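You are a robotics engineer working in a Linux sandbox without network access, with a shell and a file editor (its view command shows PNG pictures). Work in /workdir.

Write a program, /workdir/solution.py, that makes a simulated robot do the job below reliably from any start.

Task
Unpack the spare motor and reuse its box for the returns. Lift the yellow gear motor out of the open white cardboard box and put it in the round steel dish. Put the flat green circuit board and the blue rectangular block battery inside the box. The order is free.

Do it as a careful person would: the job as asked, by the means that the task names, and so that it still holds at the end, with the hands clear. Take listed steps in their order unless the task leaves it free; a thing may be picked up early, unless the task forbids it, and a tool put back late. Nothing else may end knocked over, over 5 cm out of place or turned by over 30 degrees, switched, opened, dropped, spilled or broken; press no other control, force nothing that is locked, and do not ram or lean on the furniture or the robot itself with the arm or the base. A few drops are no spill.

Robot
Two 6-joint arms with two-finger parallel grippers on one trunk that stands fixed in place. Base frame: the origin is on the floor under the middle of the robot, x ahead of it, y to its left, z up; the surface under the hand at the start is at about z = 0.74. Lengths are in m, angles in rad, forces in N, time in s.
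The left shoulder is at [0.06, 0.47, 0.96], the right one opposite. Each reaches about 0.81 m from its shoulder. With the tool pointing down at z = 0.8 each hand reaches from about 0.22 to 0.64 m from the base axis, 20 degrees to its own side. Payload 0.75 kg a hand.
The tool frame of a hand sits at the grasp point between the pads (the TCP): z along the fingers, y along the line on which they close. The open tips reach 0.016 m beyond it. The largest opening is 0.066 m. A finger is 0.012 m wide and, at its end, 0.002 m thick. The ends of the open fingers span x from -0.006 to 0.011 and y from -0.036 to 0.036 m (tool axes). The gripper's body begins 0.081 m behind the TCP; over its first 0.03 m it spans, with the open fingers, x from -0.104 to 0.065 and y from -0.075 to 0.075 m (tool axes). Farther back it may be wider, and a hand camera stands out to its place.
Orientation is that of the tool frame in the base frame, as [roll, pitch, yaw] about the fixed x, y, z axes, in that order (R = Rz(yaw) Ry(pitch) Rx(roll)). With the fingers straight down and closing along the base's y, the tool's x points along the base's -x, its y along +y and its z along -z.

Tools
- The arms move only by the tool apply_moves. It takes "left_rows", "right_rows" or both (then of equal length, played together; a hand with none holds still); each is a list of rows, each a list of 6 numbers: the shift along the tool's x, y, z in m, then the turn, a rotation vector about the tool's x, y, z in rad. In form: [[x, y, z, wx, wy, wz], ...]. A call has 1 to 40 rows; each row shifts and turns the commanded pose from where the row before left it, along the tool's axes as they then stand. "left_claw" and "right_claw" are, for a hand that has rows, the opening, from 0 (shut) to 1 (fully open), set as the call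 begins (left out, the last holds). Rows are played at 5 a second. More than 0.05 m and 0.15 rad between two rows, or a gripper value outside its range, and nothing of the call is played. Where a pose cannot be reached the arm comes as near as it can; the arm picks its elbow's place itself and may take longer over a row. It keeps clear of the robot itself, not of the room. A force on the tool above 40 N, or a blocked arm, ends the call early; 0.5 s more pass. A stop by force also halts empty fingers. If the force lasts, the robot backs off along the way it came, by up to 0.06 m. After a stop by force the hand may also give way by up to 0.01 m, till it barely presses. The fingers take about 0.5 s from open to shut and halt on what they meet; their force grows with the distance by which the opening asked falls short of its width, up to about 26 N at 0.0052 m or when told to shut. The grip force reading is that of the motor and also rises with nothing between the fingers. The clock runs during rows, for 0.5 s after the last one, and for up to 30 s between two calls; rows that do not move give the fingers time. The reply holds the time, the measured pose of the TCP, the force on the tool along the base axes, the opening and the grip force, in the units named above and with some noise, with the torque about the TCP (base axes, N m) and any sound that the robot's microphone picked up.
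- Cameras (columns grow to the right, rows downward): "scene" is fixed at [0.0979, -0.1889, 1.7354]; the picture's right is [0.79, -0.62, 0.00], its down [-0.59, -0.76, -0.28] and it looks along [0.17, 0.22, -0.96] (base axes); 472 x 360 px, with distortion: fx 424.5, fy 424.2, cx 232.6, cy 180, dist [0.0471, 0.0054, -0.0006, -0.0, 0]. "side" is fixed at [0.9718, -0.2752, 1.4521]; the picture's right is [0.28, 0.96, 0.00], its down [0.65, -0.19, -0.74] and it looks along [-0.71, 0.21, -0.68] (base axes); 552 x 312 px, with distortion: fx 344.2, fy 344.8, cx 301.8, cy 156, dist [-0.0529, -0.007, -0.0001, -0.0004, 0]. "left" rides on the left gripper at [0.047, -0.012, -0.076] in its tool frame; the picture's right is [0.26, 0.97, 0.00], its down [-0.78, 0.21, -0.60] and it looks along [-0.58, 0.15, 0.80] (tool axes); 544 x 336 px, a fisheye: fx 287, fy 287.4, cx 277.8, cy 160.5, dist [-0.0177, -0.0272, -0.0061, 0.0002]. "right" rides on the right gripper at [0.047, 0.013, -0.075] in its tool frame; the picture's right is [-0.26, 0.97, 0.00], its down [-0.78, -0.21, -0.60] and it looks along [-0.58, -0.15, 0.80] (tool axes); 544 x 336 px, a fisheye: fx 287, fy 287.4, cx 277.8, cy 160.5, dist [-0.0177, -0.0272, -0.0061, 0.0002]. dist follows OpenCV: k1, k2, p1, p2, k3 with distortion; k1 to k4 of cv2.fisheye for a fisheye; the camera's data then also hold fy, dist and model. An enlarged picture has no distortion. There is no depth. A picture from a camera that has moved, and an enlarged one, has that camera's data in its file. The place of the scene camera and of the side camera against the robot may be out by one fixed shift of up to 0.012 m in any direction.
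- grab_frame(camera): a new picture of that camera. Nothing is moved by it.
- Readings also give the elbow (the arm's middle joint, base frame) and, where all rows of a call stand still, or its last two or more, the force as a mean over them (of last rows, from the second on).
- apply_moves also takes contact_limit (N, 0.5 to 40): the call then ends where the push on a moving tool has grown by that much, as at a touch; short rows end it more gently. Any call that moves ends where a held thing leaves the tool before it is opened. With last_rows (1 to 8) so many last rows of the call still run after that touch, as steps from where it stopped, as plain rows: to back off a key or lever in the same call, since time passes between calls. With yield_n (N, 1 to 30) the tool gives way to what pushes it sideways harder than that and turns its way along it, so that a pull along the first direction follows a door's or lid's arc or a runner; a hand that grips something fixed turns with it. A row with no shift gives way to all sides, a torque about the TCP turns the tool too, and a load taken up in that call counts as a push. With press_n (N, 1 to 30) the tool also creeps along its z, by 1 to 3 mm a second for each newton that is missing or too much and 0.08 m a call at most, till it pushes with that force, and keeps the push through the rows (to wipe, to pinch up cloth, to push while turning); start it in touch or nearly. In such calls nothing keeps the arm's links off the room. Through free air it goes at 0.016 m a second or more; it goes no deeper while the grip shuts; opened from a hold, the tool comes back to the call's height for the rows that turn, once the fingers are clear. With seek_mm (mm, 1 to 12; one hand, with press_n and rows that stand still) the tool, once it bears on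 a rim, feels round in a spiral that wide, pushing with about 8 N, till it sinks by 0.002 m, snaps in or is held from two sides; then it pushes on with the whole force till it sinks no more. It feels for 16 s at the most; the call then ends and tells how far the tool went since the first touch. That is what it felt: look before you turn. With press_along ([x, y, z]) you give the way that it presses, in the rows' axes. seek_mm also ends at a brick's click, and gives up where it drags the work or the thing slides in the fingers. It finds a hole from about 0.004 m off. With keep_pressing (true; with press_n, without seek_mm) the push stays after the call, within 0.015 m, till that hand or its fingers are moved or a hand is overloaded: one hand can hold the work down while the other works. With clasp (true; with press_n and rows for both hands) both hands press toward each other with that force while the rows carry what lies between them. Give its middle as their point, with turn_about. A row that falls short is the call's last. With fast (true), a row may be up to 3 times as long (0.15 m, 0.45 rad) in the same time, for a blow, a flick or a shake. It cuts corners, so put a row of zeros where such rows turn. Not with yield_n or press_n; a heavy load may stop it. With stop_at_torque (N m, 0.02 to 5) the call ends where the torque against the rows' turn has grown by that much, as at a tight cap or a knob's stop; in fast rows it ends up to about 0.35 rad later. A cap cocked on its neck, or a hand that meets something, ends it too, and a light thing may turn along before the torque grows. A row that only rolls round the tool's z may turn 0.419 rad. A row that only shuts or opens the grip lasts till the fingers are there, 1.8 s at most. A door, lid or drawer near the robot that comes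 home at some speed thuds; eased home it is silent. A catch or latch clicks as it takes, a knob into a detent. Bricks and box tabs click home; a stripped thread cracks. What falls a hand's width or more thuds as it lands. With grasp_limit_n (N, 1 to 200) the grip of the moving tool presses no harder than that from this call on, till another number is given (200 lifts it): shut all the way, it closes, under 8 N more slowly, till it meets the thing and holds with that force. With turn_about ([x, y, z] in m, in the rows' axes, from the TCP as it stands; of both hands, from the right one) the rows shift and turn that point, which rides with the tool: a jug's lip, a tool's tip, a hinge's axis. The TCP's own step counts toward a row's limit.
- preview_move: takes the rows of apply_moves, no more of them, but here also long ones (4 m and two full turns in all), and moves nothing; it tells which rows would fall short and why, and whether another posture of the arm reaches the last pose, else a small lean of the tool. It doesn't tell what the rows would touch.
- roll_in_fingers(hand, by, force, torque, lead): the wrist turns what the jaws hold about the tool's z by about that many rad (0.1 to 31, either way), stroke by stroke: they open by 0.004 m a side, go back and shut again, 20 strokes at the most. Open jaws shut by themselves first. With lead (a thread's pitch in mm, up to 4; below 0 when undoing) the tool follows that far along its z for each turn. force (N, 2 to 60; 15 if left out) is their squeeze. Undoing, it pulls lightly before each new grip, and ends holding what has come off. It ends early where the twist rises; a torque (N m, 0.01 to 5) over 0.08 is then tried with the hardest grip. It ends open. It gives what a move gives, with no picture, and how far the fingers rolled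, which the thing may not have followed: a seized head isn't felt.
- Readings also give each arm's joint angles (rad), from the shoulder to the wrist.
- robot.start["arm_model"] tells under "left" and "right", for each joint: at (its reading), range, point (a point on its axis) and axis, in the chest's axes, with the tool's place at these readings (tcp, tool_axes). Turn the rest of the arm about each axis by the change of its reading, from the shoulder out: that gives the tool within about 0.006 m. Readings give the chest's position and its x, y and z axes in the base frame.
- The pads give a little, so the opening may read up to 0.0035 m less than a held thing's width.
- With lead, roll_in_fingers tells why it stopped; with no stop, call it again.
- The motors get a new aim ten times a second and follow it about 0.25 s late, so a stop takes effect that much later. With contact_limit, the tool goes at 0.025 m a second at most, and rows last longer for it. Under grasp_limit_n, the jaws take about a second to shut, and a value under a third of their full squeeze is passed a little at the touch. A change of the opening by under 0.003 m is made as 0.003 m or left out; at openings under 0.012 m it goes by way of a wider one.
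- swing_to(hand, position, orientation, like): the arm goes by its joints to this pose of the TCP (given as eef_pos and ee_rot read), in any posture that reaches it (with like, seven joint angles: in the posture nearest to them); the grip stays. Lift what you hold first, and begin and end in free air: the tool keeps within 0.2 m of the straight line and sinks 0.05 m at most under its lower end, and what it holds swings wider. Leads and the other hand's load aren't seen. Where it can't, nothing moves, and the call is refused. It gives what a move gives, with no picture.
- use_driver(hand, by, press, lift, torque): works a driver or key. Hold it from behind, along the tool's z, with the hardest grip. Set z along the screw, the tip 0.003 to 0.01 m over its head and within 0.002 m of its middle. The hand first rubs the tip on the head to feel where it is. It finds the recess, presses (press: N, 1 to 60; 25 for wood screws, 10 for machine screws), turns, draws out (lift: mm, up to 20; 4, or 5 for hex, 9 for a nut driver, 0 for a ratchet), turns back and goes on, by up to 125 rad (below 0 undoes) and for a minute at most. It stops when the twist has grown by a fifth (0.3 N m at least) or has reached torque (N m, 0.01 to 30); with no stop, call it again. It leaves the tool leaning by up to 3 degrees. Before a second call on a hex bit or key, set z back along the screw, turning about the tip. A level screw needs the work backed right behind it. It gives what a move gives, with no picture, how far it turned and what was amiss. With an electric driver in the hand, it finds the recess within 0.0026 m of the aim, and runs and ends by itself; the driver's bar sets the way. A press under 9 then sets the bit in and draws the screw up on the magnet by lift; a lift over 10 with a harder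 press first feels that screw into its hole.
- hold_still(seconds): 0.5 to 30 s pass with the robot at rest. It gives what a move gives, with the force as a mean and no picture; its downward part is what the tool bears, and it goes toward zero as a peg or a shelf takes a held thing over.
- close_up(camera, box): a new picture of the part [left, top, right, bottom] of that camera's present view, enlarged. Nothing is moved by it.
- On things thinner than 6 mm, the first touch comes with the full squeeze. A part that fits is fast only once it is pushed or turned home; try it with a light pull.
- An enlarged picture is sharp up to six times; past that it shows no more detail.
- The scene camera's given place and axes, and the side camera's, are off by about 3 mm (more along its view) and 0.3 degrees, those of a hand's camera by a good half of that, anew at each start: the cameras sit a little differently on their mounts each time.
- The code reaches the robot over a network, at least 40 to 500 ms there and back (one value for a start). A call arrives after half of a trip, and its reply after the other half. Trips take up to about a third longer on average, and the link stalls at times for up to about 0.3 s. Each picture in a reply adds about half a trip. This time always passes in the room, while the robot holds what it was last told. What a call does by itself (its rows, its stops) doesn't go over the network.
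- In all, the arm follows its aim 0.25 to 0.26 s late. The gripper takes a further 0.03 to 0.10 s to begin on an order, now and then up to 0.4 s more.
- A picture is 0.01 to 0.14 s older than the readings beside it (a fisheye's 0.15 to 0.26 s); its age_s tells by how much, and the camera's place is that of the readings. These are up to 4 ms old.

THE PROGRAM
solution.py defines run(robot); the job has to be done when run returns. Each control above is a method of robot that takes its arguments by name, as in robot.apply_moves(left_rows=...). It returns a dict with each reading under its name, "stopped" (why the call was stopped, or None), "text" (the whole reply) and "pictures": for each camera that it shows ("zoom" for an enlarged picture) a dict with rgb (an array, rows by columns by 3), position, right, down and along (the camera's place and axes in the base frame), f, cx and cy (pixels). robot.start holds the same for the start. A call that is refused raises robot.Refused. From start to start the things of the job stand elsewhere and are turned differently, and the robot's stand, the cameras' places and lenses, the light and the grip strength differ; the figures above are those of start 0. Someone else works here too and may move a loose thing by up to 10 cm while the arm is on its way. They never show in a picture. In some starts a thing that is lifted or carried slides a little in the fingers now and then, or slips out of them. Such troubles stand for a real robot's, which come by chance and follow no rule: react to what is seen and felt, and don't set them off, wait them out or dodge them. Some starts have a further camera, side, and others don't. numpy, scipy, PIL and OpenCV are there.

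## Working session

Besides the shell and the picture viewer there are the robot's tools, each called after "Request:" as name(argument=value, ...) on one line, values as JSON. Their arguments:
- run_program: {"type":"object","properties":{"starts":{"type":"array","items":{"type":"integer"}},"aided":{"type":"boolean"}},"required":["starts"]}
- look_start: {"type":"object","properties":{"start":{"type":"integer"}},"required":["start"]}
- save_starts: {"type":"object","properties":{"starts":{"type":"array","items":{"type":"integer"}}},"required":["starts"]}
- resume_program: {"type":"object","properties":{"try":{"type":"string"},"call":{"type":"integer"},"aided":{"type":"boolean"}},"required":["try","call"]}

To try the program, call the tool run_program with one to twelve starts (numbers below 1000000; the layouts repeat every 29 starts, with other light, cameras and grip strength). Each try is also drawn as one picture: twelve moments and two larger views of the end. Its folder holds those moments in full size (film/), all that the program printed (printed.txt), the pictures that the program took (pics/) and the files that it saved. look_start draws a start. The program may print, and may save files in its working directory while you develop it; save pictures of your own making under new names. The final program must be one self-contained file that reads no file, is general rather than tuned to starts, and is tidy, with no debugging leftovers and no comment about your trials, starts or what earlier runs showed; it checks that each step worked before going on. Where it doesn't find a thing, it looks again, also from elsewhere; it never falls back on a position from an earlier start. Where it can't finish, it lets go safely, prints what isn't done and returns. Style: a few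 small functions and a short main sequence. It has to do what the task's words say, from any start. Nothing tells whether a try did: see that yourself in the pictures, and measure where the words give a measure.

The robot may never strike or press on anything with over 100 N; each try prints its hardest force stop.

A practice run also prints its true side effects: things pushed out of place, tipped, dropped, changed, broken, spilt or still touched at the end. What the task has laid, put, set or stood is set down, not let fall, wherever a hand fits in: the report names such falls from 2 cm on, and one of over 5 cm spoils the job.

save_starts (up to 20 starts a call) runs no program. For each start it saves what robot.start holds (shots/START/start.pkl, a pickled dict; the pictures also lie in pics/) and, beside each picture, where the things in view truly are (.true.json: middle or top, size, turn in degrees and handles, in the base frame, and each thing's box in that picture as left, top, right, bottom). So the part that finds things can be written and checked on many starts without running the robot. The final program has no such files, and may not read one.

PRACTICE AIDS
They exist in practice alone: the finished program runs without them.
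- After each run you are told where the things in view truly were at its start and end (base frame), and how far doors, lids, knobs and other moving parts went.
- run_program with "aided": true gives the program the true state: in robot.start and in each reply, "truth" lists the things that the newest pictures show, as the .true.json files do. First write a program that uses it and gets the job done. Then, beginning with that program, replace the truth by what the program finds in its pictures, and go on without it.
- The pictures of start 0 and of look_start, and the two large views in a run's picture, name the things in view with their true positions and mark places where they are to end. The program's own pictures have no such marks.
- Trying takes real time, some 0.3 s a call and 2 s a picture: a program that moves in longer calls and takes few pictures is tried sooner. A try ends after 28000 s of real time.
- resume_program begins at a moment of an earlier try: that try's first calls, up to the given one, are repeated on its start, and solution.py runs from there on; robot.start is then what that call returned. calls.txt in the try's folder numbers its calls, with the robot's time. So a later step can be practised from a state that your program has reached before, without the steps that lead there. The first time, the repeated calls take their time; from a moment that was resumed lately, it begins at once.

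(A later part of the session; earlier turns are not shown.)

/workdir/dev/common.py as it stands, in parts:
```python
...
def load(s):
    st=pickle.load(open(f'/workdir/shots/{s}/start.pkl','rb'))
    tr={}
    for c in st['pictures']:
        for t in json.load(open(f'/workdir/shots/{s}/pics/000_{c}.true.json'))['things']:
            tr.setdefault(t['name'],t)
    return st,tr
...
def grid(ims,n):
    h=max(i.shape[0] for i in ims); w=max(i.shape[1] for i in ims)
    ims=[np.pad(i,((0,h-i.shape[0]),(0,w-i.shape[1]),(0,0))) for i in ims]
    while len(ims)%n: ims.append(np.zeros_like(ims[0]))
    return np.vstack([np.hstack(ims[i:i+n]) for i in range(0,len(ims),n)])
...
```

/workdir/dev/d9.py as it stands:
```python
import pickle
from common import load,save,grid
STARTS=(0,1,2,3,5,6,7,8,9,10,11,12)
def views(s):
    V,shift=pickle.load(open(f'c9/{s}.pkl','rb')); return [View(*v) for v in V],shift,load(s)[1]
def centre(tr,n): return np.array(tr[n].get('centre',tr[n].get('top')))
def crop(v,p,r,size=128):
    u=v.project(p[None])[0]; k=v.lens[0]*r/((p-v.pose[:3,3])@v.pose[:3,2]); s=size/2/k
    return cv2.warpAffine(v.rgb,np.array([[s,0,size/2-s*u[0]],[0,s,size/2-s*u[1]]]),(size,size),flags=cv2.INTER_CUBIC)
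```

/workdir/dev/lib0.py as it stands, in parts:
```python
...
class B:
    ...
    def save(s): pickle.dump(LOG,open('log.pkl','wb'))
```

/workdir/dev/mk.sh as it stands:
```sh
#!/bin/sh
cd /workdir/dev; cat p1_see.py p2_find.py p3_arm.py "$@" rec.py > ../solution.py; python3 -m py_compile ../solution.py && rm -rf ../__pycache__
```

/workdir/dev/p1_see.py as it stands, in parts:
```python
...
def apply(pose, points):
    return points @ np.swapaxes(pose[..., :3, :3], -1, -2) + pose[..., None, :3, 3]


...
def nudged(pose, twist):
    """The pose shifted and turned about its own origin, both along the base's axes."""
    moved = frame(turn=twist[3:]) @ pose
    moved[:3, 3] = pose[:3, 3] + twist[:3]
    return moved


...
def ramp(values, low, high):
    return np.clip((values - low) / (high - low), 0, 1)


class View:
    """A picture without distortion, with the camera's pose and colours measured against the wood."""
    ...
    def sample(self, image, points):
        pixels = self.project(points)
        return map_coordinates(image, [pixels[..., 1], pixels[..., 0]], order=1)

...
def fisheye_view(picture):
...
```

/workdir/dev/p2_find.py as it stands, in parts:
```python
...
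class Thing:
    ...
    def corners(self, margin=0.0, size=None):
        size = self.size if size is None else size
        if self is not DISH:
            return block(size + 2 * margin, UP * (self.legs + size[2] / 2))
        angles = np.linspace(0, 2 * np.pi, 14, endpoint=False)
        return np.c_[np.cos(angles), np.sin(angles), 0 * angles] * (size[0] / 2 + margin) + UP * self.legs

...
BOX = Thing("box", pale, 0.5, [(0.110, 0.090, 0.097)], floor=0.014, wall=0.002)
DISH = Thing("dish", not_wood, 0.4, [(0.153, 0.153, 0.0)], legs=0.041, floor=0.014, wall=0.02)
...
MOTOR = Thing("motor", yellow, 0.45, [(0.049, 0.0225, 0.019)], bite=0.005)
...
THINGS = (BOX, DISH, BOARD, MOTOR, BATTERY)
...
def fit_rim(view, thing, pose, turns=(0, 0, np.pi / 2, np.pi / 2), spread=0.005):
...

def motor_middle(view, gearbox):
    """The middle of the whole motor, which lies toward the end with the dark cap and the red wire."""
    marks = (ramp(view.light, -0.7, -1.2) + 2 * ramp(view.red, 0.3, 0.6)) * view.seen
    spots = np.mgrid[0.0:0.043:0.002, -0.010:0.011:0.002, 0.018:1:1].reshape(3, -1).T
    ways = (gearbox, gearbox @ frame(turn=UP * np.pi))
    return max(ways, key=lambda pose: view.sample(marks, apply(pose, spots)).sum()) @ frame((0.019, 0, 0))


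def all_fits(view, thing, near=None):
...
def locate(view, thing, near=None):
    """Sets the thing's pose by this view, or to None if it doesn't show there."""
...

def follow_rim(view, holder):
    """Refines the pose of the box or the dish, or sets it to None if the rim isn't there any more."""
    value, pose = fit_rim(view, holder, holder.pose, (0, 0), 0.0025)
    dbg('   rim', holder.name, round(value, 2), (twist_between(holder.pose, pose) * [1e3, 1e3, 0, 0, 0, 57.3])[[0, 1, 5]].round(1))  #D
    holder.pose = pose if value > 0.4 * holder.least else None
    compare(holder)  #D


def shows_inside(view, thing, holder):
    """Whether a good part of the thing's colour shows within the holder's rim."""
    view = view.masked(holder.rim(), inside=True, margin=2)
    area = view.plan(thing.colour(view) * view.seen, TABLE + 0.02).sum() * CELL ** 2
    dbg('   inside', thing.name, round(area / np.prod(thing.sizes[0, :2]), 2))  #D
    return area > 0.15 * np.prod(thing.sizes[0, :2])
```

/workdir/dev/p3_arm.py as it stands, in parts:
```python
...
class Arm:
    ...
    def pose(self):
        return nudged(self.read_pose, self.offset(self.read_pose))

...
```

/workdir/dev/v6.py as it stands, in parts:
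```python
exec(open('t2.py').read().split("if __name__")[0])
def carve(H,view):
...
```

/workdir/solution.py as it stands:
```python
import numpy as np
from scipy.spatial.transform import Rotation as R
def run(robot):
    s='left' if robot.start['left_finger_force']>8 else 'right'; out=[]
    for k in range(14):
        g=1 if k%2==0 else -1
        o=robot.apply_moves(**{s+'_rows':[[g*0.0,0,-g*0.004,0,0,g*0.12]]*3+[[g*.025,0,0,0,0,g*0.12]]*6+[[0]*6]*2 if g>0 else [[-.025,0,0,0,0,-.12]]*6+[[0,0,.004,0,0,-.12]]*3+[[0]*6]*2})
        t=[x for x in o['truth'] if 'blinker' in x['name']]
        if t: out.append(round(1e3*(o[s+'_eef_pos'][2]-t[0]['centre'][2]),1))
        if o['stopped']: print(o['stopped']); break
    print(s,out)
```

```bash
cd /workdir/dev
grep -h "locate motor\|err motor\|look " ../runs/011_start3/dbg.txt | sed -n '7,30p' | cut -c1-110
cat > mot.py <<'E'
import sys,glob,pickle
exec(open('p1_see.py').read()); from common import save,grid
exec(open('d9.py').read())
ims=[]
for d in ['010_start0','011_start1','011_start2','011_start3','011_start9']:
    L=pickle.load(open(f'../runs/{d}/log.pkl','rb')); c=0
    for i,(n,k,o) in enumerate(L):
        if n=='grab_frame' and i>23 and c<2:
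            t=[t for t in o['truth'] if t['name']=='gear motor']
            if not t: continue
            v=fisheye_view(list(o['pictures'].values())[0]); ims.append(crop(v,np.array(t[0]['centre']),.06,300)); c+=1
save('h.png',grid(ims,5))
E
python3 mot.py
```

```text
   look 21 right True [-1.4  2.1 -1.6 -0.3  0.1 -0.1]
   look 23 right True [-0.3  1.   0.2  0.  -0.1 -0. ]
   look 26 left True [-0.9 -0.4 -0.4 -0.1 -0.  -0. ]
   locate motor [((0.64), [0.325, -0.007], 'box')]
      err motor [  2.  -25.2] 0 true [0.323, -0.001, 0.766] -1.0 0
   look 29 left True [ 0.2  0.3 -0.3 -0.   0.   0.1]
   locate motor [((0.68), [0.325, -0.01], 'box')]
      err motor [ 2.7 10. ] -1 true [0.323, -0.001, 0.766] -1.0 0
   look 32 left True [-0.2 -0.4  0.1  0.  -0.  -0. ]
   locate motor [((0.72), [0.325, -0.007], 'box')]
      err motor [  1.5 -25.3] -1 true [0.323, -0.001, 0.766] -1.0 0
   look 35 left True [ 0.1  0.4 -0.5 -0.   0.   0. ]
   locate motor [((0.67), [0.325, -0.01], 'box')]
      err motor [2.8 9.5] 0 true [0.323, -0.001, 0.766] -1.0 0
   look 38 left True [-0.1 -0.4  0.1  0.  -0.  -0. ]
   locate motor [((0.73), [0.325, -0.007], 'box')]
      err motor [  1.3 -25.1] -2 true [0.323, -0.001, 0.766] -1.0 0
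   locate motor [((0.73), [0.326, -0.005], 'box'), ((0.38), [0.61, 0.131], None)]
      err motor [ 2.2 15.1] 4 true [0.323, -0.001, 0.766] -1.0 0
   look 49 left True [-0.  -0.1 -0.   0.   0.   0. ]
   locate motor [((0.71), [0.325, -0.009], 'box')]
      err motor [  1.7 -26.9] -1 true [0.323, -0.001, 0.766] -1.0 0
   look 52 left True [ 0.1  0.4 -0.3 -0.   0.   0. ]
   locate motor [((0.68), [0.325, -0.011], 'box')]
```

View /workdir/dev/h.png

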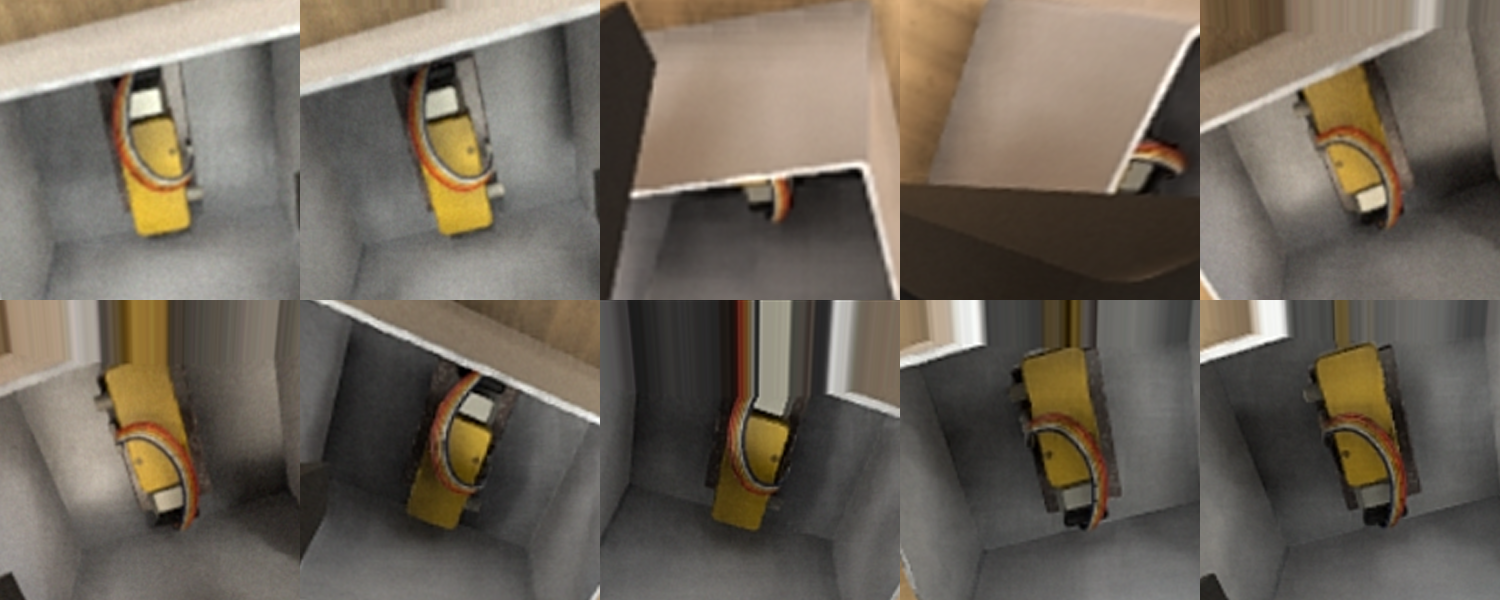

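```bash
cd /workdir/dev; cat > replay.py <<'E'
"""replays a run's own solution.py on its log; dumps what was passed to follow_rim, motor_middle, shows_inside, locate"""
import sys,pickle,os,numpy as np
d='/workdir/runs/'+sys.argv[1]; src=open(d+'/solution.py').read(); L=pickle.load(open(d+'/log.pkl','rb'))
os.makedirs('/tmp/rp/'+sys.argv[1],exist_ok=True); os.chdir('/tmp/rp/'+sys.argv[1])
G={'__name__':'sol'}; exec(src,G)
class Fake:
    start=L[0][2]; Refused=RuntimeError; i=0
    def __getattr__(s,n):
        def f(**k):
            Fake.i+=1; assert L[Fake.i][0]==n,(Fake.i,n); return L[Fake.i][2]
        return f
OUT=[]
def pack(v):
    return (v.rgb,v.seen>.5,v.lens,v.pose.copy())
def hook(name,skip_scene=False):
    old=G[name]
    def new(view,*a):
        if not(skip_scene and view.rgb.shape[1]!=680):
            OUT.append((name,Fake.i,pack(view),[getattr(x,'name',x) for x in a],{t.name:(None if t.pose is None else t.pose.copy(),t.size) for t in G['THINGS']},L[Fake.i][2].get('truth')))
        return old(view,*a)
    G[name]=new
for n in('follow_rim','motor_middle','shows_inside'): hook(n)
import cProfile,pstats
pr=cProfile.Profile(); pr.enable()
try: G['_run'](G['_Rec'](Fake()))
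except Exception as e: print('ended',repr(e))
pr.disable()
pickle.dump(OUT,open('/tmp/rp/%s.pkl'%sys.argv[1],'wb'))
if len(sys.argv)>2: pstats.Stats(pr).sort_stats('cumtime').print_stats(22)
E
(OMP_NUM_THREADS=1 python3 replay.py 011_start1 p | cut -c1-110 | tail -26; OMP_NUM_THREADS=1 python3 replay.py 011_start9 ) & (OMP_NUM_THREADS=1 python3 replay.py 011_start3; OMP_NUM_THREADS=1 python3 replay.py 010_start0|tail -1); wait; ls -la /tmp/rp/*.pkl
```

```text
   ncalls  tottime  percall  cumtime  percall filename:lineno(function)
        1    0.003    0.003   54.802   54.802 <string>:977(run)
        5    0.001    0.000   32.144    6.429 <string>:949(survey)
      805    0.265    0.000   26.096    0.032 <string>:305(climb)
       34    0.001    0.000   23.991    0.706 <string>:442(locate)
       34    0.026    0.001   23.966    0.705 <string>:429(all_fits)
        5    0.000    0.000   22.647    4.529 <string>:898(advance)
43668/43533    0.011    0.000   20.812    0.000 {built-in method builtins.max}
       31    0.004    0.000   18.673    0.602 <string>:550(look)
       31    0.003    0.000   17.877    0.577 <string>:222(register)
      101    0.807    0.008   16.968    0.168 <string>:174(match_grain)
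       20    0.000    0.000   13.947    0.697 <string>:786(look_at)
       64    0.001    0.000   13.147    0.205 <string>:411(fit_rim)
      296    0.002    0.000   13.006    0.044 <string>:416(<genexpr>)
     2088    0.052    0.000   12.743    0.006 <string>:414(at)
        8    0.000    0.000   12.710    1.589 <string>:799(close_in)
     2088    0.136    0.000   12.409    0.006 <string>:399(score)
       82    0.005    0.000   12.052    0.147 <string>:368(outline_fits)
    46928   10.967    0.000   10.967    0.000 {matchTemplate}
    14624    0.026    0.000   10.932    0.001 <string>:102(sample)
        4    0.000    0.000    8.596    2.149 <string>:863(deliver)
    50171    8.206    0.000    8.206    0.000 {built-in method scipy.ndimage._nd_image.geometric_transform}


Trouble: the motor doesn't stay in its place
Trouble: the motor doesn't stay in its place
Trouble: the motor doesn't stay in its place
Not done: the battery isn't in the box.
-rw-r--r-- 1 agent agent 22811818 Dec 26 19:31 /tmp/rp/010_start0.pkl
-rw-r--r-- 1 agent agent 28551464 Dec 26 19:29 /tmp/rp/011_start1.pkl
-rw-r--r-- 1 agent agent 69983641 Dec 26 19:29 /tmp/rp/011_start3.pkl
-rw-r--r-- 1 agent agent 30897861 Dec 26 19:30 /tmp/rp/011_start9.pkl
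```

```bash
cd /workdir/dev; cat > t4.py <<'E'
import sys,pickle,glob
exec(open('p1_see.py').read()+open('p2_find.py').read()+open('d9.py').read())
def dbg(*a): pass
def compare(t): pass
def cue(view,g):
    spots=np.mgrid[-0.045:0.0451:0.0015,-0.016:0.0161:0.0015,0.019:1:1].reshape(3,-1).T
    red=view.sample(ramp(view.red,0.3,0.6)*view.seen,apply(g,spots))
    return (red*np.clip(spots[:,0]/.015,-1,1)).sum(),red.sum()
o=[]
for f in sorted(glob.glob('/tmp/rp/*.pkl')):
    l=[]
    for n,i,v,a,T,tr in pickle.load(open(f,'rb')):
        if n=='motor_middle':
            V=View(*v); g=a[0]; s=np.sign((T['box'][0][:3,3]-g[:3,3])@g[:3,0]); c,m=cue(V,g)
            l.append('%s%.0f/%.0f'%('S' if v[0].shape[1]!=680 else 'h',s*c,m))
    print(f[8:-4],' '.join(l))
l=[]
for s in STARTS:
    V,sh,tr=views(s)
    for t in THINGS: t.pose=None
    locate(V[0],BOX); g=all_fits(V[0],MOTOR)[0][1]; c,m=cue(V[0],g); l.append('%.0f/%.0f'%(np.sign((BOX.pose[:3,3]-g[:3,3])@g[:3,0])*c,m))
print(l)
rng=np.random.default_rng(1)
for f in sorted(glob.glob('/tmp/rp/*.pkl')):
    k=0
    for n,i,v,a,T,tr in pickle.load(open(f,'rb')):
        if n=='follow_rim' and not('start3' in f and 30<i<100):
            H=BOX if a[0]=='box' else DISH; V=View(*v); P=T[a[0]][0]; sc=fit_rim(V,H,P,(0,0),.0025)[0]
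            neg=[]
            for j in range(10):
                an=rng.uniform(0,7); r=rng.uniform(.015,.08); neg.append(fit_rim(V,H,nudged(P,np.r_[r*np.cos(an),r*np.sin(an),0,0,0,rng.normal()*.1]),(0,),.0025)[0])
            print(f[8:-4],i,a[0],'seen %.2f'%V.sample(V.seen,np.linspace(*(lambda c:(c,np.roll(c,1,0)))(apply(P,H.corners()[[1,3,7,5]] if H is BOX else H.corners())),20)).mean(),'pos %.2f'%sc,'neg',np.sort(neg)[::-1][:3].round(2))
E
python3 t4.py
```

```text
010_start0 S7/13 h13/14 h17/21
011_start1 S7/12 h5/5 h-0/1 h2/4
011_start3 S9/13 h12/17 h13/18 h25/31 h11/15 h23/32 S9/13 h18/22 h12/18 h25/29 h14/19 h11/16 S9/13 h22/29 h10/14 h24/29 h8/11 h26/30 S9/13 h20/25 h9/13 h26/34 h11/17 h7/14
011_start9 S10/18 h15/27 h20/28 S15/16 h14/21 h22/43
['7/12', '7/12', '16/29', '9/13', '5/6', '4/5', '5/8', '11/17', '10/18', '7/9', '2/4', '12/15']
010_start0 26 box seen 0.81 pos 0.61 neg [0.29 0.18 0.1 ]
010_start0 28 box seen 0.66 pos 0.57 neg [0.22 0.16 0.1 ]
010_start0 50 dish seen 0.25 pos 0.34 neg [0.16 0.13 0.1 ]
010_start0 52 dish seen 0.27 pos 0.44 neg [0.2  0.2  0.17]
010_start0 68 dish seen 0.52 pos 0.51 neg [0.26 0.2  0.19]
010_start0 169 box seen 0.11 pos 0.30 neg [0.27 0.1  0.09]
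010_start0 171 box seen 0.21 pos 0.26 neg [0.27 0.19 0.05]
010_start0 182 box seen 0.11 pos 0.31 neg [0.26 0.22 0.2 ]
010_start0 184 box seen 0.22 pos 0.27 neg [0.12 0.11 0.09]
010_start0 225 box seen 0.10 pos 0.30 neg [0.26 0.12 0.11]
010_start0 227 box seen 0.22 pos 0.25 neg [0.26 0.17 0.08]
010_start0 238 box seen 0.11 pos 0.29 neg [0.25 0.12 0.06]
011_start1 29 box seen 0.81 pos 0.63 neg [0.27 0.2  0.1 ]
011_start1 32 box seen 0.56 pos 0.55 neg [0.32 0.23 0.22]
011_start1 35 box seen 0.51 pos 0.54 neg [0.18 0.16 0.13]
011_start1 55 dish seen 0.31 pos 0.37 neg [0.1 0.1 0.1]
011_start1 57 dish seen 0.28 pos 0.55 neg [0.49 0.21 0.19]
011_start1 73 dish seen 0.57 pos 0.60 neg [0.2  0.16 0.16]
011_start1 191 box seen 0.22 pos 0.42 neg [0.26 0.2  0.18]
011_start1 193 box seen 0.32 pos 0.40 neg [0.21 0.03 0.02]
011_start1 215 box seen 0.60 pos 0.60 neg [0.37 0.23 0.09]
011_start1 250 box seen 0.39 pos 0.52 neg [0.23 0.09 0.07]
011_start1 252 box seen 0.40 pos 0.50 neg [0.4  0.37 0.2 ]
011_start1 270 box seen 0.57 pos 0.57 neg [0.31 0.14 0.13]
011_start3 26 box seen 0.80 pos 0.63 neg [0.4  0.29 0.06]
011_start3 29 box seen 0.62 pos 0.55 neg [0.35 0.29 0.13]
011_start3 100 box seen 0.73 pos 0.58 neg [0.33 0.22 0.11]
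011_start3 103 box seen 0.56 pos 0.53 neg [0.22 0.18 0.09]
011_start3 105 box seen 0.51 pos 0.40 neg [0.25 0.21 0.21]
011_start3 127 dish seen 0.36 pos 0.42 neg [0.3  0.29 0.07]
011_start3 129 dish seen 0.26 pos 0.50 neg [0.14 0.12 0.11]
011_start3 145 dish seen 0.55 pos 0.58 neg [0.24 0.11 0.11]
011_start3 219 box seen 0.10 pos 0.29 neg [0.09 0.06 0.03]
011_start3 221 box seen 0.26 pos 0.29 neg [0.13 0.1  0.06]
011_start3 243 box seen 0.52 pos 0.46 neg [0.26 0.1  0.1 ]
011_start3 275 box seen 0.38 pos 0.42 neg [0.16 0.16 0.12]
011_start3 277 box seen 0.36 pos 0.37 neg [0.13 0.1  0.06]
011_start3 295 box seen 0.52 pos 0.42 neg [0.14 0.11 0.11]
011_start9 24 box seen 0.63 pos 0.47 neg [0.23 0.19 0.17]
011_start9 26 box seen 0.51 pos 0.46 neg [0.25 0.2  0.08]
011_start9 95 dish seen 0.32 pos 0.47 neg [0.11 0.1  0.07]
011_start9 97 dish seen 0.25 pos 0.44 neg [0.33 0.31 0.15]
011_start9 113 dish seen 0.50 pos 0.56 neg [0.23 0.15 0.13]
011_start9 148 box seen 0.11 pos 0.32 neg [0.06 0.02 0.02]
011_start9 150 box seen 0.25 pos 0.36 neg [0.2  0.05 0.05]
011_start9 171 box seen 0.52 pos 0.51 neg [0.23 0.18 0.12]
011_start9 208 box seen 0.42 pos 0.51 neg [0.25 0.09 0.05]
011_start9 210 box seen 0.37 pos 0.50 neg [0.2  0.17 0.08]
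011_start9 229 box seen 0.55 pos 0.54 neg [0.13 0.13 0.09]
```

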